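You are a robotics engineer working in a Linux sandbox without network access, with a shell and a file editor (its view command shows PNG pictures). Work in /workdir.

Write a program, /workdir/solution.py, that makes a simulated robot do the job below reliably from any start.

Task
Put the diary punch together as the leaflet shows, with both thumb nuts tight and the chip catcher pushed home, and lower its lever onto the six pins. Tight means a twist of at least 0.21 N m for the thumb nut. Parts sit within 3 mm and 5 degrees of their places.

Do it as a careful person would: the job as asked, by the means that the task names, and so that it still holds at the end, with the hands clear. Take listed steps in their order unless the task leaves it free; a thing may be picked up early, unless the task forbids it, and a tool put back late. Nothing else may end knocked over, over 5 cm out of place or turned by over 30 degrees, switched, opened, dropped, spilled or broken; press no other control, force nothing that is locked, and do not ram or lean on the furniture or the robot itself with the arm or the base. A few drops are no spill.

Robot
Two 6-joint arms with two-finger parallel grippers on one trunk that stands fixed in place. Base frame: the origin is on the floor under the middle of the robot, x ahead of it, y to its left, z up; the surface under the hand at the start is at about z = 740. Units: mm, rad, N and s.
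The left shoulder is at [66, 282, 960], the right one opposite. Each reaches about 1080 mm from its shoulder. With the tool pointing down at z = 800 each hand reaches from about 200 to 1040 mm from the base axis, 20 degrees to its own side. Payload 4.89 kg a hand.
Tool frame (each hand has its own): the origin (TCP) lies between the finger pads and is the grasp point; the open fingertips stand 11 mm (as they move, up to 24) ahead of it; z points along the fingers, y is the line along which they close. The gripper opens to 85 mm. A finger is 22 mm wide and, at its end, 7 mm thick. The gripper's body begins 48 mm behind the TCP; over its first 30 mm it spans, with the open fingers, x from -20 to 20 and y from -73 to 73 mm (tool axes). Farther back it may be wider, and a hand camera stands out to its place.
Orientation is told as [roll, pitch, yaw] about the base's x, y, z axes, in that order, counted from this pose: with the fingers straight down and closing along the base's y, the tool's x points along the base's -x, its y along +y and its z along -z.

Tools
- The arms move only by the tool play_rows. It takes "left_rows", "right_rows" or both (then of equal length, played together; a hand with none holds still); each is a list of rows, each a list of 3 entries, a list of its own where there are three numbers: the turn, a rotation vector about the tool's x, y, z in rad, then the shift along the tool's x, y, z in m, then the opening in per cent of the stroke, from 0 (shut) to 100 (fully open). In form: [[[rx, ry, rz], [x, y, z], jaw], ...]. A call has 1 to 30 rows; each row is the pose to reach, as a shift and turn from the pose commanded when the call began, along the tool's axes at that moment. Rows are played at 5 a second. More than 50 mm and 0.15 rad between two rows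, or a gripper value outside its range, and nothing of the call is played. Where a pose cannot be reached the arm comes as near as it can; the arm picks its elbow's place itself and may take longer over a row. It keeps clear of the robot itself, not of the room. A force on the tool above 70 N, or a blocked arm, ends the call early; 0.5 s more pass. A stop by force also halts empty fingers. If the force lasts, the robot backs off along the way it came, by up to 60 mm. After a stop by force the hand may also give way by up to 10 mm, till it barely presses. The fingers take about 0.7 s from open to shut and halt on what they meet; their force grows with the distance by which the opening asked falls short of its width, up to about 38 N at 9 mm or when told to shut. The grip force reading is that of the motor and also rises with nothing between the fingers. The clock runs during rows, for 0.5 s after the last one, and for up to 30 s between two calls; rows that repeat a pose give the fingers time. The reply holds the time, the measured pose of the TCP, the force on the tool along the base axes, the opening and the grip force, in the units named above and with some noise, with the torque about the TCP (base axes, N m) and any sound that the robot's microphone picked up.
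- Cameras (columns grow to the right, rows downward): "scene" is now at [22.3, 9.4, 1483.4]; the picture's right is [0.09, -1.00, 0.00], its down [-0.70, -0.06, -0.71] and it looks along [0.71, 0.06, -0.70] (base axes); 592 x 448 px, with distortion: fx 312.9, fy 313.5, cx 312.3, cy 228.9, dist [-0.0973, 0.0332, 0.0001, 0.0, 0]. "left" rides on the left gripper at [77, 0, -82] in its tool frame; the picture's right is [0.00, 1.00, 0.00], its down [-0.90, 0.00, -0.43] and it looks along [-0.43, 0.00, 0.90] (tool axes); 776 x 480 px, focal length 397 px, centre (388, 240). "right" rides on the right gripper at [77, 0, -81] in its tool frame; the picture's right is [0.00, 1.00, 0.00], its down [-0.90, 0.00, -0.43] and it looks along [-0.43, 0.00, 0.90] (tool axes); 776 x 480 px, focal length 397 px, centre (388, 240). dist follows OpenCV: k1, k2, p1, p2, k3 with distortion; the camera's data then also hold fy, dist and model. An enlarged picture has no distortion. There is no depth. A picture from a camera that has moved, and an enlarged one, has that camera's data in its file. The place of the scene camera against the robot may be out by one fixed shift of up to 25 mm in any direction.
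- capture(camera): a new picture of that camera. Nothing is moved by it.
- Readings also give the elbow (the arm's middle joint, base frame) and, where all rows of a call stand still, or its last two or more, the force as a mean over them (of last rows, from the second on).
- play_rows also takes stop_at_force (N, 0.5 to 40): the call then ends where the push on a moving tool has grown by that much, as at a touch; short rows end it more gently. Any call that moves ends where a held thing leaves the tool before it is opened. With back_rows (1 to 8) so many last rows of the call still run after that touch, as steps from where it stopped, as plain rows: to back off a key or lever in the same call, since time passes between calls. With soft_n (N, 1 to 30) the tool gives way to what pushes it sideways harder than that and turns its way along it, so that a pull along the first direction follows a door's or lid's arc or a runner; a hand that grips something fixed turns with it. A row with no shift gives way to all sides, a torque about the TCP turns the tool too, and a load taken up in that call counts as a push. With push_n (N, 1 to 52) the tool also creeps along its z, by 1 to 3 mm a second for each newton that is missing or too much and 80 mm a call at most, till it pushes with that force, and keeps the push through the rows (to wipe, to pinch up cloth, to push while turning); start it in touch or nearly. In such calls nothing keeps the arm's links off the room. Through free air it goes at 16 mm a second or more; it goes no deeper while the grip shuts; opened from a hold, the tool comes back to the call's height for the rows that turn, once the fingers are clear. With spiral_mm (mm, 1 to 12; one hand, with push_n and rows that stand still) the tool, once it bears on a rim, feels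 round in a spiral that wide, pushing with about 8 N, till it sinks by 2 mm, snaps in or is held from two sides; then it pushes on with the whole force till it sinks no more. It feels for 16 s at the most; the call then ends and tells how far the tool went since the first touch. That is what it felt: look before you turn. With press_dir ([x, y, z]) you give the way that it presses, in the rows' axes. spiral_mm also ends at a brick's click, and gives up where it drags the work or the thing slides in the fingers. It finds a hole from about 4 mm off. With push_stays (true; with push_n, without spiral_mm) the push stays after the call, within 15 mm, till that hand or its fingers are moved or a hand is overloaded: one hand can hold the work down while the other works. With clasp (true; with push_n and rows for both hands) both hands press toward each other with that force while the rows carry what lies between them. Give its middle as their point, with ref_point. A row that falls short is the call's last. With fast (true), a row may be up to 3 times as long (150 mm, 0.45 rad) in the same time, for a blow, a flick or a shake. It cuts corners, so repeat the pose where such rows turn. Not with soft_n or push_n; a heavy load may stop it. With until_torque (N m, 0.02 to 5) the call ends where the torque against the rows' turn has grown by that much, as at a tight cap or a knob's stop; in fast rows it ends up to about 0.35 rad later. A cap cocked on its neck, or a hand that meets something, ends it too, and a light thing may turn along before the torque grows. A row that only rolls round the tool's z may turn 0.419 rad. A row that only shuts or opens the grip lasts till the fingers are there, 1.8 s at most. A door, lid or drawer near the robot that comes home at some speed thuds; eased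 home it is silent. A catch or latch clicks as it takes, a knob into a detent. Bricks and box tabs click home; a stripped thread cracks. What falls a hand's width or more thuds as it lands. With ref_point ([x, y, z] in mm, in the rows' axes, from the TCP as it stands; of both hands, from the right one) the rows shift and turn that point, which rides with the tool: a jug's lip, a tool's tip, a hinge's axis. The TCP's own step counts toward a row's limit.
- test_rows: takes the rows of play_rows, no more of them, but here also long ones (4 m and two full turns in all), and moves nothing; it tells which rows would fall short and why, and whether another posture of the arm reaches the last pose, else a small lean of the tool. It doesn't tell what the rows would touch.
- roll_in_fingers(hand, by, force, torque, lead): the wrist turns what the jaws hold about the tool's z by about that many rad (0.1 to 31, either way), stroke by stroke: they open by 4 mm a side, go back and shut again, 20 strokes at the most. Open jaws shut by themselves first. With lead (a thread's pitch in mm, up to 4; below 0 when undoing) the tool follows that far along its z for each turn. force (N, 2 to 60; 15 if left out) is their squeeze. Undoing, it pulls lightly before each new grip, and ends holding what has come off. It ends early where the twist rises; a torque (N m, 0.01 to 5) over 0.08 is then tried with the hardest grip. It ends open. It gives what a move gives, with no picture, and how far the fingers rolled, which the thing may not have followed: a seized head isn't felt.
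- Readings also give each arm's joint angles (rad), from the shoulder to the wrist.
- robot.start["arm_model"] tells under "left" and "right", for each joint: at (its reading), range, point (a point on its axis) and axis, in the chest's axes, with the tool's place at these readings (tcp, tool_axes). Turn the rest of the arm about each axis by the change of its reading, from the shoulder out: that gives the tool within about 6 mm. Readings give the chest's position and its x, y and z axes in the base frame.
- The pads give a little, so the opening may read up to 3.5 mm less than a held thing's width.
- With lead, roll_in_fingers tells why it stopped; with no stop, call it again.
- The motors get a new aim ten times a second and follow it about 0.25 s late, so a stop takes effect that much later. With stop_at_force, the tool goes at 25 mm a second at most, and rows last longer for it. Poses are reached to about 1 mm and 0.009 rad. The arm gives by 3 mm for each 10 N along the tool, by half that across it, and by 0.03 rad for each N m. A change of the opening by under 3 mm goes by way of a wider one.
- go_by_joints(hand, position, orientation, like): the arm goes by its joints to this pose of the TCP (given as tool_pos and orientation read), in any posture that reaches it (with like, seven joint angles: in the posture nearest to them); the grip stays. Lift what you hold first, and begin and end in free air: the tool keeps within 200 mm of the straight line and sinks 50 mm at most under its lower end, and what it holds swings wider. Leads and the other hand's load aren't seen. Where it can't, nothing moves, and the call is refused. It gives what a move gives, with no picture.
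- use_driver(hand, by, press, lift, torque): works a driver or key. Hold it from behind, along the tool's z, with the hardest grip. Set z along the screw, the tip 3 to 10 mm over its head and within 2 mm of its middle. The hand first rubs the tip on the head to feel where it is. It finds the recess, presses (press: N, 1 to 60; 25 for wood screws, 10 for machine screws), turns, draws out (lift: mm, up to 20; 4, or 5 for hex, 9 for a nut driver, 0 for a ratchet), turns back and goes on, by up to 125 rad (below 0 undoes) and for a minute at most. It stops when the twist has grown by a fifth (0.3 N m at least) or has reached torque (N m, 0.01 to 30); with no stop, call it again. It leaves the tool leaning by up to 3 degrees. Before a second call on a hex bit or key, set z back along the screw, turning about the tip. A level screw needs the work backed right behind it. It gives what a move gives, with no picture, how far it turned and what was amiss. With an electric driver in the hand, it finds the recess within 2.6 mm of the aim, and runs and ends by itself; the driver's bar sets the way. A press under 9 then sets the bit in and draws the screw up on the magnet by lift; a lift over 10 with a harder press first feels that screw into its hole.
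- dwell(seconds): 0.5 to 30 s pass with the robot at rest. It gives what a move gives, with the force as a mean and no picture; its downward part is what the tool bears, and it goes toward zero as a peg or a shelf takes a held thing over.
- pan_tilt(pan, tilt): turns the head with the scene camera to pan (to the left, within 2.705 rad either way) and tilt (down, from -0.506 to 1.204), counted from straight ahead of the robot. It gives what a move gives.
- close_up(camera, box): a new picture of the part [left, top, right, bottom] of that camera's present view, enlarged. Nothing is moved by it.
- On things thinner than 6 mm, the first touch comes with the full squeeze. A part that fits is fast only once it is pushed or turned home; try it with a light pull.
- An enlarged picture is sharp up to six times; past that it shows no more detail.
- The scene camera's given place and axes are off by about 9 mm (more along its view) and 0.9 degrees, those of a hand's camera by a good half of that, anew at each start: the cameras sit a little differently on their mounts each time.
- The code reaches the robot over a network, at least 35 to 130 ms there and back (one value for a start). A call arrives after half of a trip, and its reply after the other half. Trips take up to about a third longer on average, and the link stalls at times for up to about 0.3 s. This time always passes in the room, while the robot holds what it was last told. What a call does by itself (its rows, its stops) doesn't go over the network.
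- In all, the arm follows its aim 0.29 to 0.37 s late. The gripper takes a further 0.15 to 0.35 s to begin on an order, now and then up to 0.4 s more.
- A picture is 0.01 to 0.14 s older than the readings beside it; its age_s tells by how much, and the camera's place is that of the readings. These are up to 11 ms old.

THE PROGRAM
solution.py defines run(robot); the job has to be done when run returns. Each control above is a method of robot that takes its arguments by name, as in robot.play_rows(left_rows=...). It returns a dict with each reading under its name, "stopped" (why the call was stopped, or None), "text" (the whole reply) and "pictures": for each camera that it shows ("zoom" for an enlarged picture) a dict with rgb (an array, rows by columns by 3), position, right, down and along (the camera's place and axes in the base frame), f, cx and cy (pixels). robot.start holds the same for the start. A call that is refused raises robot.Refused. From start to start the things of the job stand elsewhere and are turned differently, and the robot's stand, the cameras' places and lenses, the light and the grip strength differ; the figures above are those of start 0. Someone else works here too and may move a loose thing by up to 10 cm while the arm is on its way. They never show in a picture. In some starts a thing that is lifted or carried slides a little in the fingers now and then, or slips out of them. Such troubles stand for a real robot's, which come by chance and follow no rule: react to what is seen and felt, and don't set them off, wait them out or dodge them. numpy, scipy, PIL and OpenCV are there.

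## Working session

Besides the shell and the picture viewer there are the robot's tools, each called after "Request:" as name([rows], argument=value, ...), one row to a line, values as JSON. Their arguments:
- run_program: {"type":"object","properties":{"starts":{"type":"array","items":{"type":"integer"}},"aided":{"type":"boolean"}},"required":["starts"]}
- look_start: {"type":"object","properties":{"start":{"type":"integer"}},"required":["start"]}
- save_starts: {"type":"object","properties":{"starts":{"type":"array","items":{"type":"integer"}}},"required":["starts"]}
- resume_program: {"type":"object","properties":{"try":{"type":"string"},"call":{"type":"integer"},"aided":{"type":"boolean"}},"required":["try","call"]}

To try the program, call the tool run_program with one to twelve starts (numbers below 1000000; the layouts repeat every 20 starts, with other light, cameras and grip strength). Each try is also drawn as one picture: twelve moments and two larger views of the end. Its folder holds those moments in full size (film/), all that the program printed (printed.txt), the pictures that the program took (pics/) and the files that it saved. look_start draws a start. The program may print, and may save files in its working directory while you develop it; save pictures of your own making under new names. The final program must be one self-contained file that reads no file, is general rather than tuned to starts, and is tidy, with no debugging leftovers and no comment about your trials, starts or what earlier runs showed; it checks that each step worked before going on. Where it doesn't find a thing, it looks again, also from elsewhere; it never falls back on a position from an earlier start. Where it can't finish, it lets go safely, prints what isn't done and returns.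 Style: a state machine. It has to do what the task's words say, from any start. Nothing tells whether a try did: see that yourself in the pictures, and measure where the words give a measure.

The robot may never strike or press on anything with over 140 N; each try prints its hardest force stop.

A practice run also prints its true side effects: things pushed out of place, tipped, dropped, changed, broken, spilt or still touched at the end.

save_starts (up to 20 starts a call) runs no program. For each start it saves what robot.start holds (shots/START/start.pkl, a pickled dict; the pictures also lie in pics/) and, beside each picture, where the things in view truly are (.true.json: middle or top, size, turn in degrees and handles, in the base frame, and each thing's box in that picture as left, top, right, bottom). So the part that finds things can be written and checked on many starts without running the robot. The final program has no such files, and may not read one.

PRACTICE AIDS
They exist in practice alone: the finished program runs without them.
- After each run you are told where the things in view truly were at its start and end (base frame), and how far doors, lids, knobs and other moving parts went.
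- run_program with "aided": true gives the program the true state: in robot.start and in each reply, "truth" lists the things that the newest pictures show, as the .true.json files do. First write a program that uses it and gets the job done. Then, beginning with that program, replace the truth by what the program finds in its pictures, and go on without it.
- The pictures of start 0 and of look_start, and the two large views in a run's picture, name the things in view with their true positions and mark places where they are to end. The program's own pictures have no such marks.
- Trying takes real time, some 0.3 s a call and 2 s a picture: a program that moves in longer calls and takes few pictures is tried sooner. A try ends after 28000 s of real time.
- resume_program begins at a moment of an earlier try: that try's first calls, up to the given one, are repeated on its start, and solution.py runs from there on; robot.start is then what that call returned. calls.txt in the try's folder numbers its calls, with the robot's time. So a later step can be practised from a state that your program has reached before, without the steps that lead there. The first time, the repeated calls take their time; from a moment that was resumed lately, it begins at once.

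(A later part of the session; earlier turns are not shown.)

View /tmp/m.png

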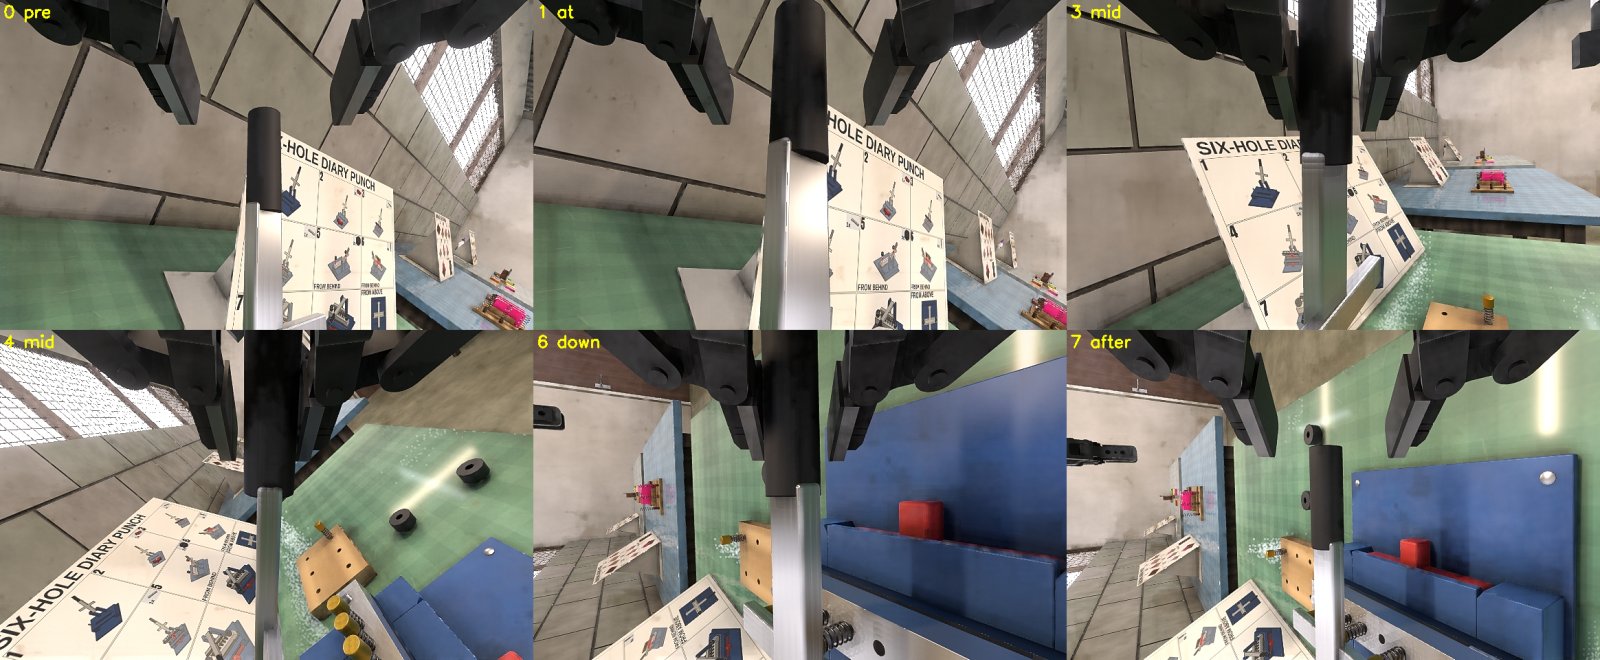

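```bash
cd /workdir; df -h . | tail -1; du -sh runs; mkdir -p src; cat > src/a_head.py <<'E'
"""Puts the six-hole diary punch together as its leaflet shows.

Order: chip catcher, die plate, pin guide, two thumb nuts, six pins, lever.
Lengths are in mm, angles in rad, forces in N. Poses are 4 x 4 matrices in the
base frame. The punch's own frame lies on the table midway between its studs,
with x towards the lever's hinge and y along the row of holes.
"""
import re

import cv2
import numpy as np
from scipy.optimize import least_squares
from scipy.spatial.transform import Rotation

TABLE_Z = 740.0                 # rough; measured once the punch is in view

# The punch, in its own frame.
PLATE_TOP = 6.0
BLOCK_TOP = 36.0
TUNNEL_MOUTH = -45.0
STUD_Y = 78.0
STUD_TOP = 73.0
PIN_HOLES_Y = 19.0 * np.arange(-2.5, 3.0)
HINGE = np.array([65.0, 0.0, 102.0])
LEVER_OPEN = np.radians(125)
HANDLE_RADIUS = 168.0

# The parts. Each has its origin in the middle of its underside.
DIE_THICK = 9.0
GUIDE_THICK = 20.0
GUIDE_TOP = BLOCK_TOP + DIE_THICK + GUIDE_THICK
CATCHER_HOME = -8.0
NUT_HEIGHT = 18.0
NUT_PITCH = 1.25
PIN_LENGTH = 47.0
PIN_HEAD = 12.0
PIN_IN_RACK = 5.0
PIN_SEAT = GUIDE_TOP - 16.5

TIGHT = 0.21                    # N m
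TIGHTEN_TO = 0.32

# The gripper.
STROKE = 85.0
FINGERTIP = 24.0                # ahead of the TCP when nearly shut
CAMERA_AT = np.array([77.0, 0.0, -82.0])
CARRY_HEIGHT = 170.0            # of the TCP over the table

X, Y, Z = np.eye(3)


class Setback(Exception):
    """A step went wrong in a way that another attempt may mend."""


# --------------------------------------------------------------------------
# Poses
# --------------------------------------------------------------------------

def turn(vector):
    return Rotation.from_rotvec(vector).as_matrix()


def turn_vector(matrix):
    return Rotation.from_matrix(matrix).as_rotvec()


def pose(position=(0, 0, 0), axes=None):
    result = np.eye(4)
    result[:3, 3] = position
    if axes is not None:
        result[:3, :3] = axes
    return result


def upright(position, yaw):
    return pose(position, turn(Z * yaw))


def tool_axes(pitch=0.0, yaw=0.0, roll=0.0):
    """Axes of a tool that is turned from pointing straight down."""
    return Rotation.from_euler('xyz', [roll, pitch, yaw]).as_matrix() @ np.diag([-1.0, 1.0, -1.0])


def inverse(frame):
    return np.linalg.inv(frame)


def place(frame, points):
    return np.asarray(points, float) @ frame[:3, :3].T + frame[:3, 3]


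def shifted(frame, shift):
    return pose(frame[:3, 3] + shift, frame[:3, :3])


def heading(frame):
    return np.arctan2(frame[1, 0], frame[0, 0])


def wrapped(angle):
    return (angle + np.pi) % (2 * np.pi) - np.pi


def unit(vectors):
    vectors = np.asarray(vectors, float)
    return vectors / np.maximum(np.linalg.norm(vectors, axis=-1, keepdims=True), 1e-9)


def gap(a, b):
    """Distance and angle between two poses."""
    return (np.linalg.norm(a[:3, 3] - b[:3, 3]),
            np.linalg.norm(turn_vector(a[:3, :3].T @ b[:3, :3])))


def blend(a, b, share):
    swing = turn_vector(a[:3, :3].T @ b[:3, :3])
    return pose(a[:3, 3] + share * (b[:3, 3] - a[:3, 3]), a[:3, :3] @ turn(share * swing))


E
cat > src/b_arm.py <<'E'
# --------------------------------------------------------------------------
# Arms
# --------------------------------------------------------------------------

class Arm:
    """One arm. Rows count from the commanded pose, so that pose is tracked as `aim`."""

    def __init__(self, robot, name):
        self.robot = robot
        self.name = name
        self.side = 1 if name == 'left' else -1
        self.mount = np.zeros(6)
        self.read(robot.start)
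        self.opening = min(self.width, STROKE)
        self.take_aim_from_reading()
        self.measure_links(robot.start)

    def read(self, reply):
        roll, pitch, yaw = reply[self.name + '_orientation']
        self.tool = pose(reply[self.name + '_tool_pos'], tool_axes(pitch, yaw, roll))
        self.force = np.array(reply[self.name + '_force'])
        self.moment = np.array(reply[self.name + '_moment'])
        self.width = reply[self.name + '_width']
        self.squeeze = reply[self.name + '_grasp_force']

    def take_aim_from_reading(self):
        self.aim = self.tool.copy()
        self.readings = 1

    def measure_links(self, start):
        model = start['arm_model'][self.name]
        chest = pose(start['chest position'], np.array(start['chest axes']).T)
        joints = place(chest, model['point'])
        across = unit(chest[:3, :3] @ model['axis'][1])
        tcp = place(chest, model['tcp'])
        along = chest[:3, :3] @ model['tool_axes'][2]

        def in_plane(vector):
            return np.linalg.norm(vector - across * (vector @ across))

        self.shoulder = joints[0]
        self.span = in_plane(joints[3] - joints[1]) + in_plane(joints[4] - joints[3])
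        self.hand_length = (tcp - joints[5]) @ along
        wrist = tcp - self.hand_length * along
        self.wrist_length = np.linalg.norm(wrist - joints[5])
        self.wrist_offset = (wrist - joints[0]) @ across

    def spare_reach(self, tool):
        """How far the elbow is from being stretched out with the tool at this pose."""
        wrist = tool[:3, 3] - self.hand_length * tool[:3, 2] - self.shoulder
        distance = max(np.hypot(wrist[0], wrist[1]), 2 * abs(self.wrist_offset))
        bearing = np.arctan2(wrist[1], wrist[0]) - np.arcsin(self.wrist_offset / distance)
        across = turn(Z * bearing) @ Y
        forearm_end = (wrist - self.wrist_offset * across
                       + self.wrist_length * unit(np.cross(across, tool[:3, 2])))
        return self.span - np.linalg.norm(forearm_end)

    def play(self, poses, **options):
        """Plays one call. Returns why it was stopped, or None."""
        start, back = self.aim, inverse(self.aim)
        rows = []
        for target in poses:
            step = back @ target
            rows.append([turn_vector(step[:3, :3]).tolist(), (step[:3, 3] / 1000).tolist(),
                         float(100 * self.opening / STROKE)])
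        reply = self.robot.play_rows(**{self.name + '_rows': rows}, **options)
        self.read(reply)
        stopped = reply['stopped']
        if stopped and "row's line" in stopped:
            self.aim = min((blend(a, b, share) for a, b in zip([start] + poses, poses)
                            for share in np.linspace(0, 1, 11)),
                           key=lambda on_line: np.dot(gap(on_line, self.tool), (1, 100)))
        elif stopped or 'push_n' in options:
            self.take_aim_from_reading()
        else:
            self.aim = poses[-1]
        if stopped and 'left the tool' in stopped:
            raise Setback('the part slipped out of the fingers')
        if stopped and not options:
            raise Setback('the %s arm was stopped: %s' % (self.name, stopped))
        return stopped

    def rows_to(self, targets, step, swing):
        poses, last = [], self.aim
        for target in targets:
            distance, angle = gap(last, target)
            count = int(np.ceil(max(distance / step, angle / swing, 1e-3)))
            poses += [blend(last, target, (k + 1) / count) for k in range(count)]
            last = target
        return poses

    def move(self, *targets, step=35.0, swing=0.13, rest=2, free=True):
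        """Moves through the poses in straight lines. `free`: the tool ends touching nothing."""
        poses = self.rows_to(targets, step, swing) + [targets[-1]] * rest
        for first in range(0, len(poses), 30):
            self.play(poses[first:first + 30])
        if free and rest >= 2:
            distance, angle = gap(self.aim, self.tool)
            if distance > 12 or angle > 0.08:
                self.take_aim_from_reading()
                raise Setback('the %s arm fell short of a pose' % self.name)
            self.readings += 1
            self.aim = blend(self.aim, self.tool, max(0.15, 1 / self.readings))

    def settle(self, target, point=(0, 0, 0), within=0.4):
        """Nudges the tool until a point that rides with it stands over its target."""
        for _ in range(4):
            miss = place(target, point) - place(self.tool, point)
            twist = turn_vector(target[:3, :3] @ self.tool[:3, :3].T)
            if np.hypot(miss[0], miss[1]) < within and abs(twist[2]) < 0.005:
                return
            nudged = pose(self.aim[:3, 3], turn(0.6 * twist) @ self.aim[:3, :3])
            nudged = shifted(nudged, place(self.aim, point) + 0.7 * miss - place(nudged, point))
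            self.move(nudged, rest=1)

    def feel(self, shift, force, step=5.0):
        """Moves straight by `shift` till something pushes back. Tells whether it did."""
        poses = self.rows_to([shifted(self.aim, shift)], step, 0.1)
        return any(self.play(poses[first:first + 30], stop_at_force=force)
                   for first in range(0, len(poses), 30))

    def search_hole(self, force, radius):
        """Feels round in a spiral, pressing straight down."""
        down = self.aim[:3, :3].T @ -Z
        self.play([self.aim] * 2, push_n=force, spiral_mm=radius, press_dir=down.tolist())

    def grip(self, opening):
        self.opening = opening
        self.play([self.aim] * 2)

    def dwell(self, seconds):
        self.read(self.robot.dwell(seconds=seconds))

    def look(self, around=None):
        """A picture from the hand's camera; enlarged to just show the points `around`."""
        if around is None:
            reply = self.robot.capture(camera=self.name)
            self.lens = reply['pictures'][self.name]
            return View(self.lens, self)
        rows, columns = self.lens['rgb'].shape[:2]
        seen = place(self.camera_from_tool @ inverse(self.tool), around)
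        pixels = seen[:, :2] / seen[:, 2:] * self.lens['f'] + (self.lens['cx'], self.lens['cy'])
        low, high = pixels.min(0), pixels.max(0)
        size = np.array([columns, rows]) * np.clip(max((high - low) / (columns, rows)), 0.2, 1)
        corner = np.clip((low + high - size) / 2, 0, (columns, rows) - size)
        box = [int(value) for value in (*corner, *(corner + size))]
        return View(self.robot.close_up(camera=self.name, box=box)['pictures']['zoom'], self)

    @property
    def camera_from_tool(self):
        return inverse(self.given_mount @ pose(self.mount[:3], turn(self.mount[3:])))


E
python3 - <<'E'
import re
s=open('/workdir/src/b_arm.py').read()
s=s.replace("""        self.read(robot.start)
""","""        self.read(robot.start)
        self.lens = robot.start['pictures'][name]
        self.given_mount = inverse(self.tool) @ given_pose(self.lens)
""").replace("""            reply = self.robot.capture(camera=self.name)
            self.lens = reply['pictures'][self.name]
            return View(self.lens, self)
""","""            return View(self.robot.capture(camera=self.name)['pictures'][self.name], self)
""")
open('/workdir/src/b_arm.py','w').write(s)
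E
cat > src/c_view.py <<'E'
# --------------------------------------------------------------------------
# Pictures
# --------------------------------------------------------------------------

def given_pose(picture):
    axes = np.array([picture['right'], picture['down'], picture['along']]).T
    return pose(picture['position'], Rotation.from_matrix(axes).as_matrix())


def box_corners(xs, ys, zs):
    return np.array([(x, y, z) for x in xs for y in ys for z in zs], float)


def gripper_solids(width):
    """Convex pieces of the gripper at this opening, in the tool's frame."""
    half = width / 2
    tip = np.sqrt(57.0 ** 2 - (half - 5) ** 2) - 32.5
    solids = []
    for side in (1, -1):
        root = box_corners((-12, 12), (side * half, side * (half + 14)), (tip - 38,))
        end = box_corners((-11, 11), (side * half, side * (half + 8)), (tip,))
        joint = box_corners((-20, 20), (side * (half + 2), side * (half + 32)), (tip - 52, tip - 38))
        body = box_corners((-20, 20), (side * 6, side * 73), (-60,))
        solids += [np.vstack([root, end]), np.vstack([joint, body])]
    return solids


class View:
    """A picture with its camera. `mount` corrects a hand camera's given pose."""

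    def __init__(self, picture, arm=None):
        self.rgb = picture['rgb'].astype(np.float32)
        self.given = given_pose(picture)
        self.focal = np.array([picture['f'], picture.get('fy', picture['f'])])
        self.centre = np.array([picture['cx'], picture['cy']]) - 0.5
        self.radial = tuple(picture.get('dist', (0, 0)))[:2]
        self.correct(arm.mount if arm else np.zeros(6))
        self.clear = np.ones(self.rgb.shape[:2], np.uint8)
        if arm:
            self.tool = arm.tool
            for solid in gripper_solids(arm.width):
                self.cover(self.clear, place(arm.tool, solid), 0)

    def correct(self, mount):
        self.camera = self.given @ pose(mount[:3], turn(mount[3:]))
        self.eye = self.camera[:3, 3]

    def pixels(self, points):
        seen = (np.asarray(points, float) - self.eye) @ self.camera[:3, :3]
        flat = seen[..., :2] / np.maximum(seen[..., 2:], 1.0)
        if any(self.radial):
            square = np.minimum((flat ** 2).sum(-1, keepdims=True), 4.0)
            flat = flat * (1 + self.radial[0] * square + self.radial[1] * square ** 2)
        return flat * self.focal + self.centre

    def scale(self, point):
        """Pixels to the mm at this point."""
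        return self.focal[0] / max((point - self.eye) @ self.camera[:3, 2], 1.0)

    def at_height(self, point, z):
        """The point at height z that lies on the same line of sight."""
        ray = np.asarray(point) - self.eye
        return self.eye + ray * (z - self.eye[2]) / ray[2]

    def cover(self, mask, points, value):
        corners = np.clip(self.pixels(points), -2e4, 2e4)
        cv2.fillConvexPoly(mask, cv2.convexHull(np.round(corners).astype(np.int32)), value)

    @staticmethod
    def sample(image, pixels, method=cv2.INTER_LINEAR):
        pixels = np.clip(pixels, -1e4, 1e4).astype(np.float32)
        return cv2.remap(image, pixels[..., 0], pixels[..., 1], method)

    def shows(self, pixels):
        return self.sample(self.clear, pixels, cv2.INTER_NEAREST) > 0

    def colours(self, points):
        return self.sample(self.rgb, self.pixels(points)[None])[0]


E
cat > dev/collect.py <<'E'
# ---- aided data collection
import pickle
np.set_printoptions(suppress=True,precision=1)
META=[]
class Spy:
    def __init__(s,r): s.r=r; s.start=r.start; s.Refused=r.Refused; s.tag=''; s.truth={}; s.last=r.start
    def __getattr__(s,n):
        f=getattr(s.r,n)
        def g(**k):
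            r=f(**k)
            if 't' in r: s.last=r
            if r.get('stopped') and 'changed by' not in r['stopped']: print('   stop:',r['t'],r['stopped'][:110])
            ex=[l for l in r['text'].split('\n') if 'sound' in l or 'heard' in l or 'thud' in l or 'click' in l or 'crack' in l]
            if ex: print('   sound:',ex)
            if n in('capture','close_up'):
                p=list(r['pictures'].values())[0]
                s.seen=r.get('truth',[])
                META.append(dict(tag=s.tag,cam=k['camera'],pic={a:b for a,b in p.items() if a!='rgb'},truth=s.seen,read={a:b for a,b in s.last.items() if a not in('pictures','text','truth','arm_model')}))
            return r
        return g
def run(robot):
    robot=Spy(robot)
    try: main(robot)
    finally: pickle.dump(META,open('meta.pkl','wb'))
def main(robot):
    L,R=Arm(robot,'left'),Arm(robot,'right')
    P=upright([815,50,740],0)
    def travel(a,T,step=35):
        z=910; way=[]
        s=a.aim; s=shifted(s,Z*max(0,z-s[2,3])); e=shifted(T,Z*max(0,z-T[2,3]))
        way=[s]
        if gap(s,e)[0]>90:
            if s[0,3]>825: way.append(shifted(s,X*(815-s[0,3])))
            if gap(s,e)[1]>2.4: way.append(pose(blend(way[-1],e,.5)[:3,3]*[0,1,1]+[750,0,0],tool_axes()))
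            if e[0,3]>825: way.append(shifted(e,X*(815-e[0,3])))
        a.move(*way,e,T,step=step)
    def viewpose(pt,dist,pitch,yaw):
        A=tool_axes(pitch,yaw); return pose(np.array(pt)-A@(CAMERA_AT+dist*unit([-0.36,0,0.93])),A)
    def look(a,tag,around=None):
        robot.tag=tag; a.look(around); return robot.seen
    def park(a): a.opening=85; travel(a,pose([540,a.side*430,1000],tool_axes()))
    def find(a,name,tag,near=None,skip=()):
        c=[t for t in look(a,tag) if t['name']==name and not(abs(t['centre'][0]-815)<5 and abs(t['centre'][1]-50)<85 and t['centre'][2]>800)]
        if not c: raise Setback('not seen '+name)
        if near is not None: c.sort(key=lambda t:np.linalg.norm(np.array(t['centre'][:2])-near[:2]))
        t=c[0]; T=upright([*t['centre'][:2],t['foot_top_z'][0]],np.radians(t['yaw']+90))
        if t['tilt']>8: print('TILTED',t); raise RuntimeError
        if 'catch' in name: T=T@pose([11,0,0])
        if name in('thumb nut','punch pin'): T=pose(T[:3,3])
        return T
    def rel(a,name,tag,around=None):
        c=sorted([t for t in look(a,tag,around) if t['name']==name],key=lambda t:np.linalg.norm(np.array(t['centre'])-a.tool[:3,3]))
        if not c: print('   not listed',name); return None
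        t=c[0]; q=place(inverse(a.tool),t['centre']); print('  ',tag,robot.last['t'],'in hand',q,'tilt',t['tilt'],'w',a.width); return q
    park(R)
    for a in (L,R):
        a.opening=85
        for dist,pitch,yaw in ((330,0.1,0),(270,0.15,-1.5),(270,-0.65,-0.2),(280,-0.1,0.7)):
            travel(a,viewpose([800,50,760],dist,pitch,yaw*a.side)); look(a,'calib')
        travel(a,viewpose([780,50+a.side*230,750],380,0.2,0)); look(a,'survey')
        park(a)
    def pick(a,name,G,opening,zone,near=None,above=90,mid=[0,0,10]):
        a.opening=85
        travel(a,viewpose(zone,380,0.2,0)) if near is None or name!='punch pin' else None
        T=find(a,name,'survey '+name,near) if name!='punch pin' else pose(near)
        for k in range(3):
            travel(a,shifted(T@G,Z*above)) if name=='punch pin' else travel(a,viewpose(T[:3,3],230,0.25 if name!='chip catcher' else 0,heading(T@G@pose(axes=tool_axes()))))
            T2=find(a,name,'near '+name,T[:3,3]); d=gap(T,T2)[0]; T=T2
            if d<4: break
            print('MOVED',name,d)
        a.opening=opening; a.move(shifted(T@G,Z*45)); 
        if a.feel(-45*Z,6): raise Setback('bump')
        a.grip(0)
        if a.width<5: raise Setback('empty')
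        H=inverse(a.tool)@T; H[1,3]=0
        zoom=None if name in('chip catcher','die plate','pin guide') else place(T,box_corners((-18,18),(-18,18),(-8,52 if 'pin' in name else 25)))
        q0=rel(a,name,'gripped '+name,zoom)
        zt=None if zoom is None else place(inverse(a.tool),zoom)
        a.move(shifted(a.aim,Z*40),step=15)
        if a.width<5: raise Setback('lost on lift')
        def check(tag):
            q=rel(a,name,tag+' '+name,None if zt is None else place(a.tool,zt))
            if a.width<5: raise Setback('lost')
            d=np.zeros(3) if q is None or q0 is None else q-q0
            if np.linalg.norm(d)>1.6: print('SLID',name,d); return shifted(H,d)
            return H
        return H,check
    def attempt(a,f):
        for k in range(4):
            try: return f()
            except Setback as e:
                print('SETBACK',robot.last['t'],e,a.tool[:3,3]); a.opening=40; a.move(shifted(a.aim,Z*40),free=False)
                print([(t['name'],t['centre'],t.get('tilt')) for t in look(a,'setback')])
        raise RuntimeError
    def catcher():
        A=tool_axes(-0.3); G=pose(np.array([-47,0,6])-24*A[:,2],A)
        H,check=pick(L,'chip catcher',G,36,[720,280,750])
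        at=lambda x,z:P@pose([x,0,z])@inverse(H)
        travel(L,at(-93,40),25); H=check('carried')
        L.move(at(-93,12),step=15); L.feel(-10*Z,3,3); L.move(shifted(L.aim,1.5*Z)); L.feel(100*X,15)
        print('catcher',place(inverse(P),(L.tool@H)[:3,3])); L.grip(34); L.move(shifted(L.aim,[-20,0,60])); L.opening=85
        travel(L,viewpose([780,50,760],220,0,0)); look(L,'placed chip catcher')
    attempt(L,catcher)
    for name,up,seat in (('die plate',25,36),('pin guide',29,45)):
        def bar():
            G=pose([0,0,up],tool_axes(0,-np.pi/2))
            H,check=pick(L,name,G,42,[820,280,750])
            at=lambda z:P@pose([0,0,z])@inverse(H)
            travel(L,at(95),25); H=check('carried')
            L.move(at(77),step=8); L.settle(at(77)); L.feel(-(77-seat+3)*Z,6,4)
            z=place(inverse(P),(L.tool@H)[:3,3]); print(name,z)
            if z[2]>seat+3: L.search_hole(10,4); print(' spiral',place(inverse(P),(L.tool@H)[:3,3]))
            L.grip(38); L.move(shifted(L.aim,Z*60)); L.opening=85
            travel(L,viewpose([815,50,790],220,0.1,0)); look(L,'placed '+name)
        attempt(L,bar)
    for a,o in ((L,R),(R,L)):
        park(o)
        def nut():
            G=pose([0,0,29],tool_axes()); stud=place(P,[0,a.side*78,0])
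            H,check=pick(a,'thumb nut',G,38,[680,-110,750] if a is L else [720,-170,750],near=np.array([60,420.,0]))
            mid=-a.side*0.4
            at=lambda z:P@upright([0,a.side*78,z],mid)@inverse(H)
            travel(a,at(95),25); H=check('carried')
            a.move(at(77),step=8); a.settle(at(77)); a.feel(-12*Z,4,3)
            print('nut',place(inverse(P),(a.tool@H)[:3,3]))
            a.grip(36)
            tool=lambda yaw,z:pose(stud+Z*z,tool_axes(0,yaw))
            z=101; total=0
            for k in range(18):
                a.move(tool(mid+1.5,z),swing=0.4,rest=3)
                if k%5==0: look(a,'on stud',place(P,box_corners((-18,18),(a.side*78-18,a.side*78+18),(60,95))))
                a.grip(24.5); sq=a.squeeze
                st=a.play(a.rows_to([tool(mid-1.5,z-0.9)],10,0.4)+[tool(mid-1.5,z-0.9)],until_torque=0.12)
                print('  stroke',k,robot.last['t'],a.tool[:3,3]-stud,round(heading(a.tool@pose(axes=tool_axes())),2),sq,a.force,a.moment[2],bool(st))
                a.grip(36); z=max(z-0.55,94)
                if st: break
            for k in range(4):
                a.move(tool(mid+0.6,z),swing=0.4,rest=3); a.grip(0)
                st=a.play(a.rows_to([tool(mid-0.1,z)],10,0.025),until_torque=0.3)
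                m=a.moment[2]; a.dwell(0.5)
                print('  tighten',round(heading(a.tool@pose(axes=tool_axes()))-mid,3),m,a.moment[2],bool(st),a.force)
                a.grip(36)
                if st: break
            a.move(tool(mid,z),swing=0.4)
            print([(t['centre'],t['yaw']) for t in look(a,'tight',place(P,box_corners((-18,18),(a.side*78-18,a.side*78+18),(60,95)))) if 'nut' in t['name']])
            a.move(shifted(a.aim,Z*60))
        attempt(a,nut)
    a=R; a.opening=85
    travel(a,viewpose([835,-170,780],260,0.1,0)); look(a,'survey pins')
    A=turn(X*0.35)@tool_axes(0,np.pi/2); G=pose(np.array([0,0,41])-17*A[:,2],A)
    for c,y in zip([(810,-130),(810,-170),(810,-210),(860,-130),(860,-170),(860,-210)],PIN_HOLES_Y[::-1]):
        def pin():
            H,check=pick(a,'punch pin',G,28,None,near=np.array([*c,745.]),above=50)
            at=lambda x,z:P@pose([x,y,z])@inverse(H)
            travel(a,at(-32,85),25); H=check('carried')
            a.move(at(0,80),at(0,68),step=10); a.settle(at(0,68),H[:3,3]); a.feel(-22*Z,3,2)
            z=place(inverse(P),(a.tool@H)[:3,3]); print('pin',z-[0,y,0])
            if z[2]>58: a.search_hole(5,4); print(' spiral',place(inverse(P),(a.tool@H)[:3,3])-[0,y,0])
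            a.grip(20); a.move(shifted(a.aim,Z*40)); look(a,'placed pin')
        attempt(a,pin)
    park(a); L.opening=85
    travel(L,viewpose([815,50,810],230,-0.4,0)); look(L,'all pins')
    travel(L,viewpose([930,50,920],330,-0.8,0)); look(L,'lever')
E
cat src/a_head.py src/b_arm.py src/c_view.py dev/collect.py > solution.py
```

```text
/dev/vda        252G  1.7G   80G   3% /
236M	runs
```

Request:
run_program(starts=[0], aided=true)

```text
start 0: the program crashed; ended at 31 s after 15 calls; force stops 0; side effects: none; picture: runs/013_start0/film.png
truly, at the start (base frame, mm): chip catcher middle [644.0, 289.0, 750.0], turned -89.0 degrees; die plate middle [890.0, 290.0, 756.0], turned -90.0 degrees; pin guide middle [807.0, 318.0, 750.0], turned -93.0 degrees; punch pin middle [810.0, -130.0, 768.0], turned -90.0 degrees; punch pin middle [810.0, -170.0, 768.0], turned -90.0 degrees; punch pin middle [810.0, -210.0, 768.0], turned -90.0 degrees; punch pin middle [860.0, -130.0, 768.0], turned -90.0 degrees; punch pin middle [860.0, -170.0, 768.0], turned -90.0 degrees; punch pin middle [860.0, -210.0, 768.0], turned -90.0 degrees; thumb nut middle [725.0, -141.0, 749.0], turned -58.0 degrees; thumb nut middle [635.0, -128.0, 749.0], turned -127.0 degrees
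truly, at the end (base frame, mm): chip catcher middle [644.0, 289.0, 750.0], turned -89.0 degrees; die plate middle [890.0, 290.0, 756.0], turned -90.0 degrees; pin guide middle [807.0, 318.0, 750.0], turned -93.0 degrees; punch pin middle [810.0, -130.0, 768.0], turned -90.0 degrees; punch pin middle [810.0, -170.0, 768.0], turned -90.0 degrees; punch pin middle [810.0, -210.0, 768.0], turned -90.0 degrees; punch pin middle [860.0, -130.0, 768.0], turned -90.0 degrees; punch pin middle [860.0, -170.0, 768.0], turned -90.0 degrees; punch pin middle [860.0, -210.0, 768.0], turned -90.0 degrees; thumb nut middle [725.0, -141.0, 749.0], turned -58.0 degrees; thumb nut middle [635.0, -128.0, 749.0], turned -127.0 degrees; diary punch lever middle [940.0, 50.0, 927.0], turned to 125.0 degrees (shut 0.0, open 125.0); leaflet middle [1046.0, -256.0, 873.0], turned -97.0 degrees
truly, parts that move: diary punch lever turns from 0 (shut) to 125 (open) degrees: 125 at the start, 125 to 125 on the way, 125 at the end
Traceback (most recent call last):
  File "solution.py", line 376, in run
    try: main(robot)
         ~~~~^^^^^^^
  File "solution.py", line 412, in main
    travel(a,viewpose([800,50,760],dist,pitch,yaw*a.side)); look(a,'calib')
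    ~~~~~~^^^^^^^^^^^^^^^^^^^^^^^^^^^^^^^^^^^^^^^^^^^^^^^^
  File "solution.py", line 389, in travel
    a.move(*way,e,T,step=step)
    ~~~~~~^^^^^^^^^^^^^^^^^^^^
  File "solution.py", line 223, in move
    raise Setback('the %s arm fell short of a pose' % self.name)
<run_path>.Setback: the right arm fell short of a pose
```

```bash
cd /workdir; cat runs/013*/printed.txt | cut -c1-200 | head -70
```

```text
Traceback (most recent call last):
  File "solution.py", line 376, in run
    try: main(robot)
         ~~~~^^^^^^^
  File "solution.py", line 412, in main
    travel(a,viewpose([800,50,760],dist,pitch,yaw*a.side)); look(a,'calib')
    ~~~~~~^^^^^^^^^^^^^^^^^^^^^^^^^^^^^^^^^^^^^^^^^^^^^^^^
  File "solution.py", line 389, in travel
    a.move(*way,e,T,step=step)
    ~~~~~~^^^^^^^^^^^^^^^^^^^^
  File "solution.py", line 223, in move
    raise Setback('the %s arm fell short of a pose' % self.name)
<run_path>.Setback: the right arm fell short of a pose
```

```bash
cd /workdir; ls; ls src dev runs; cat src/a_head.py src/b_arm.py
```

```text
dev
pics
runs
shots
solution.py
src
start0
dev:
c_left0.npy
collect.py
geo.py
lib0.py
lib1.py
mont.py
pr.sh
show.py

runs:
002_start0
003_start0
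004_start0
005_start0
006_start0
007_start0
008_start0
009_start0
010_start0
011_start0
012_start0
013_start0

src:
a_head.py
b_arm.py
c_view.py
"""Puts the six-hole diary punch together as its leaflet shows.

Order: chip catcher, die plate, pin guide, two thumb nuts, six pins, lever.
Lengths are in mm, angles in rad, forces in N. Poses are 4 x 4 matrices in the
base frame. The punch's own frame lies on the table midway between its studs,
with x towards the lever's hinge and y along the row of holes.
"""
import re

import cv2
import numpy as np
from scipy.optimize import least_squares
from scipy.spatial.transform import Rotation

TABLE_Z = 740.0                 # rough; measured once the punch is in view

# The punch, in its own frame.
PLATE_TOP = 6.0
BLOCK_TOP = 36.0
TUNNEL_MOUTH = -45.0
STUD_Y = 78.0
STUD_TOP = 73.0
PIN_HOLES_Y = 19.0 * np.arange(-2.5, 3.0)
HINGE = np.array([65.0, 0.0, 102.0])
LEVER_OPEN = np.radians(125)
HANDLE_RADIUS = 168.0

# The parts. Each has its origin in the middle of its underside.
DIE_THICK = 9.0
GUIDE_THICK = 20.0
GUIDE_TOP = BLOCK_TOP + DIE_THICK + GUIDE_THICK
CATCHER_HOME = -8.0
NUT_HEIGHT = 18.0
NUT_PITCH = 1.25
PIN_LENGTH = 47.0
PIN_HEAD = 12.0
PIN_IN_RACK = 5.0
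PIN_SEAT = GUIDE_TOP - 16.5

TIGHT = 0.21                    # N m
TIGHTEN_TO = 0.32

# The gripper.
STROKE = 85.0
FINGERTIP = 24.0                # ahead of the TCP when nearly shut
CAMERA_AT = np.array([77.0, 0.0, -82.0])
CARRY_HEIGHT = 170.0            # of the TCP over the table

X, Y, Z = np.eye(3)


class Setback(Exception):
    """A step went wrong in a way that another attempt may mend."""


# --------------------------------------------------------------------------
# Poses
# --------------------------------------------------------------------------

def turn(vector):
    return Rotation.from_rotvec(vector).as_matrix()


def turn_vector(matrix):
    return Rotation.from_matrix(matrix).as_rotvec()


def pose(position=(0, 0, 0), axes=None):
    result = np.eye(4)
    result[:3, 3] = position
    if axes is not None:
        result[:3, :3] = axes
    return result


def upright(position, yaw):
    return pose(position, turn(Z * yaw))


def tool_axes(pitch=0.0, yaw=0.0, roll=0.0):
    """Axes of a tool that is turned from pointing straight down."""
    return Rotation.from_euler('xyz', [roll, pitch, yaw]).as_matrix() @ np.diag([-1.0, 1.0, -1.0])


def inverse(frame):
    return np.linalg.inv(frame)


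def place(frame, points):
    return np.asarray(points, float) @ frame[:3, :3].T + frame[:3, 3]


def shifted(frame, shift):
    return pose(frame[:3, 3] + shift, frame[:3, :3])


def heading(frame):
    return np.arctan2(frame[1, 0], frame[0, 0])


def wrapped(angle):
    return (angle + np.pi) % (2 * np.pi) - np.pi


def unit(vectors):
    vectors = np.asarray(vectors, float)
    return vectors / np.maximum(np.linalg.norm(vectors, axis=-1, keepdims=True), 1e-9)


def gap(a, b):
    """Distance and angle between two poses."""
    return (np.linalg.norm(a[:3, 3] - b[:3, 3]),
            np.linalg.norm(turn_vector(a[:3, :3].T @ b[:3, :3])))


def blend(a, b, share):
    swing = turn_vector(a[:3, :3].T @ b[:3, :3])
    return pose(a[:3, 3] + share * (b[:3, 3] - a[:3, 3]), a[:3, :3] @ turn(share * swing))


# --------------------------------------------------------------------------
# Arms
# --------------------------------------------------------------------------

class Arm:
    """One arm. Rows count from the commanded pose, so that pose is tracked as `aim`."""

    def __init__(self, robot, name):
        self.robot = robot
        self.name = name
        self.side = 1 if name == 'left' else -1
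        self.mount = np.zeros(6)
        self.read(robot.start)
        self.lens = robot.start['pictures'][name]
        self.given_mount = inverse(self.tool) @ given_pose(self.lens)
        self.opening = min(self.width, STROKE)
        self.take_aim_from_reading()
        self.measure_links(robot.start)

    def read(self, reply):
        roll, pitch, yaw = reply[self.name + '_orientation']
        self.tool = pose(reply[self.name + '_tool_pos'], tool_axes(pitch, yaw, roll))
        self.force = np.array(reply[self.name + '_force'])
        self.moment = np.array(reply[self.name + '_moment'])
        self.width = reply[self.name + '_width']
        self.squeeze = reply[self.name + '_grasp_force']

    def take_aim_from_reading(self):
        self.aim = self.tool.copy()
        self.readings = 1

    def measure_links(self, start):
        model = start['arm_model'][self.name]
        chest = pose(start['chest position'], np.array(start['chest axes']).T)
        joints = place(chest, model['point'])
        across = unit(chest[:3, :3] @ model['axis'][1])
        tcp = place(chest, model['tcp'])
        along = chest[:3, :3] @ model['tool_axes'][2]

        def in_plane(vector):
            return np.linalg.norm(vector - across * (vector @ across))

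        self.shoulder = joints[0]
        self.span = in_plane(joints[3] - joints[1]) + in_plane(joints[4] - joints[3])
        self.hand_length = (tcp - joints[5]) @ along
        wrist = tcp - self.hand_length * along
        self.wrist_length = np.linalg.norm(wrist - joints[5])
        self.wrist_offset = (wrist - joints[0]) @ across

    def spare_reach(self, tool):
        """How far the elbow is from being stretched out with the tool at this pose."""
        wrist = tool[:3, 3] - self.hand_length * tool[:3, 2] - self.shoulder
        distance = max(np.hypot(wrist[0], wrist[1]), 2 * abs(self.wrist_offset))
        bearing = np.arctan2(wrist[1], wrist[0]) - np.arcsin(self.wrist_offset / distance)
        across = turn(Z * bearing) @ Y
        forearm_end = (wrist - self.wrist_offset * across
                       + self.wrist_length * unit(np.cross(across, tool[:3, 2])))
        return self.span - np.linalg.norm(forearm_end)

    def play(self, poses, **options):
        """Plays one call. Returns why it was stopped, or None."""
        start, back = self.aim, inverse(self.aim)
        rows = []
        for target in poses:
            step = back @ target
            rows.append([turn_vector(step[:3, :3]).tolist(), (step[:3, 3] / 1000).tolist(),
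                         float(100 * self.opening / STROKE)])
        reply = self.robot.play_rows(**{self.name + '_rows': rows}, **options)
        self.read(reply)
        stopped = reply['stopped']
        if stopped and "row's line" in stopped:
            self.aim = min((blend(a, b, share) for a, b in zip([start] + poses, poses)
                            for share in np.linspace(0, 1, 11)),
                           key=lambda on_line: np.dot(gap(on_line, self.tool), (1, 100)))
        elif stopped or 'push_n' in options:
            self.take_aim_from_reading()
        else:
            self.aim = poses[-1]
        if stopped and 'left the tool' in stopped:
            raise Setback('the part slipped out of the fingers')
        if stopped and not options:
            raise Setback('the %s arm was stopped: %s' % (self.name, stopped))
        return stopped

    def rows_to(self, targets, step, swing):
        poses, last = [], self.aim
        for target in targets:
            distance, angle = gap(last, target)
            count = int(np.ceil(max(distance / step, angle / swing, 1e-3)))
            poses += [blend(last, target, (k + 1) / count) for k in range(count)]
            last = target
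        return poses

    def move(self, *targets, step=35.0, swing=0.13, rest=2, free=True):
        """Moves through the poses in straight lines. `free`: the tool ends touching nothing."""
        poses = self.rows_to(targets, step, swing) + [targets[-1]] * rest
        for first in range(0, len(poses), 30):
            self.play(poses[first:first + 30])
        if free and rest >= 2:
            distance, angle = gap(self.aim, self.tool)
            if distance > 12 or angle > 0.08:
                self.take_aim_from_reading()
                raise Setback('the %s arm fell short of a pose' % self.name)
            self.readings += 1
            self.aim = blend(self.aim, self.tool, max(0.15, 1 / self.readings))

    def settle(self, target, point=(0, 0, 0), within=0.4):
        """Nudges the tool until a point that rides with it stands over its target."""
        for _ in range(4):
            miss = place(target, point) - place(self.tool, point)
            twist = turn_vector(target[:3, :3] @ self.tool[:3, :3].T)
            if np.hypot(miss[0], miss[1]) < within and abs(twist[2]) < 0.005:
                return
            nudged = pose(self.aim[:3, 3], turn(0.6 * twist) @ self.aim[:3, :3])
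            nudged = shifted(nudged, place(self.aim, point) + 0.7 * miss - place(nudged, point))
            self.move(nudged, rest=1)

    def feel(self, shift, force, step=5.0):
        """Moves straight by `shift` till something pushes back. Tells whether it did."""
        poses = self.rows_to([shifted(self.aim, shift)], step, 0.1)
        return any(self.play(poses[first:first + 30], stop_at_force=force)
                   for first in range(0, len(poses), 30))

    def search_hole(self, force, radius):
        """Feels round in a spiral, pressing straight down."""
        down = self.aim[:3, :3].T @ -Z
        self.play([self.aim] * 2, push_n=force, spiral_mm=radius, press_dir=down.tolist())

    def grip(self, opening):
        self.opening = opening
        self.play([self.aim] * 2)

    def dwell(self, seconds):
        self.read(self.robot.dwell(seconds=seconds))

    def look(self, around=None):
        """A picture from the hand's camera; enlarged to just show the points `around`."""
        if around is None:
            return View(self.robot.capture(camera=self.name)['pictures'][self.name], self)
        rows, columns = self.lens['rgb'].shape[:2]
        seen = place(self.camera_from_tool @ inverse(self.tool), around)
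        pixels = seen[:, :2] / seen[:, 2:] * self.lens['f'] + (self.lens['cx'], self.lens['cy'])
        low, high = pixels.min(0), pixels.max(0)
        size = np.array([columns, rows]) * np.clip(max((high - low) / (columns, rows)), 0.2, 1)
        corner = np.clip((low + high - size) / 2, 0, (columns, rows) - size)
        box = [int(value) for value in (*corner, *(corner + size))]
        return View(self.robot.close_up(camera=self.name, box=box)['pictures']['zoom'], self)

    @property
    def camera_from_tool(self):
        return inverse(self.given_mount @ pose(self.mount[:3], turn(self.mount[3:])))
```

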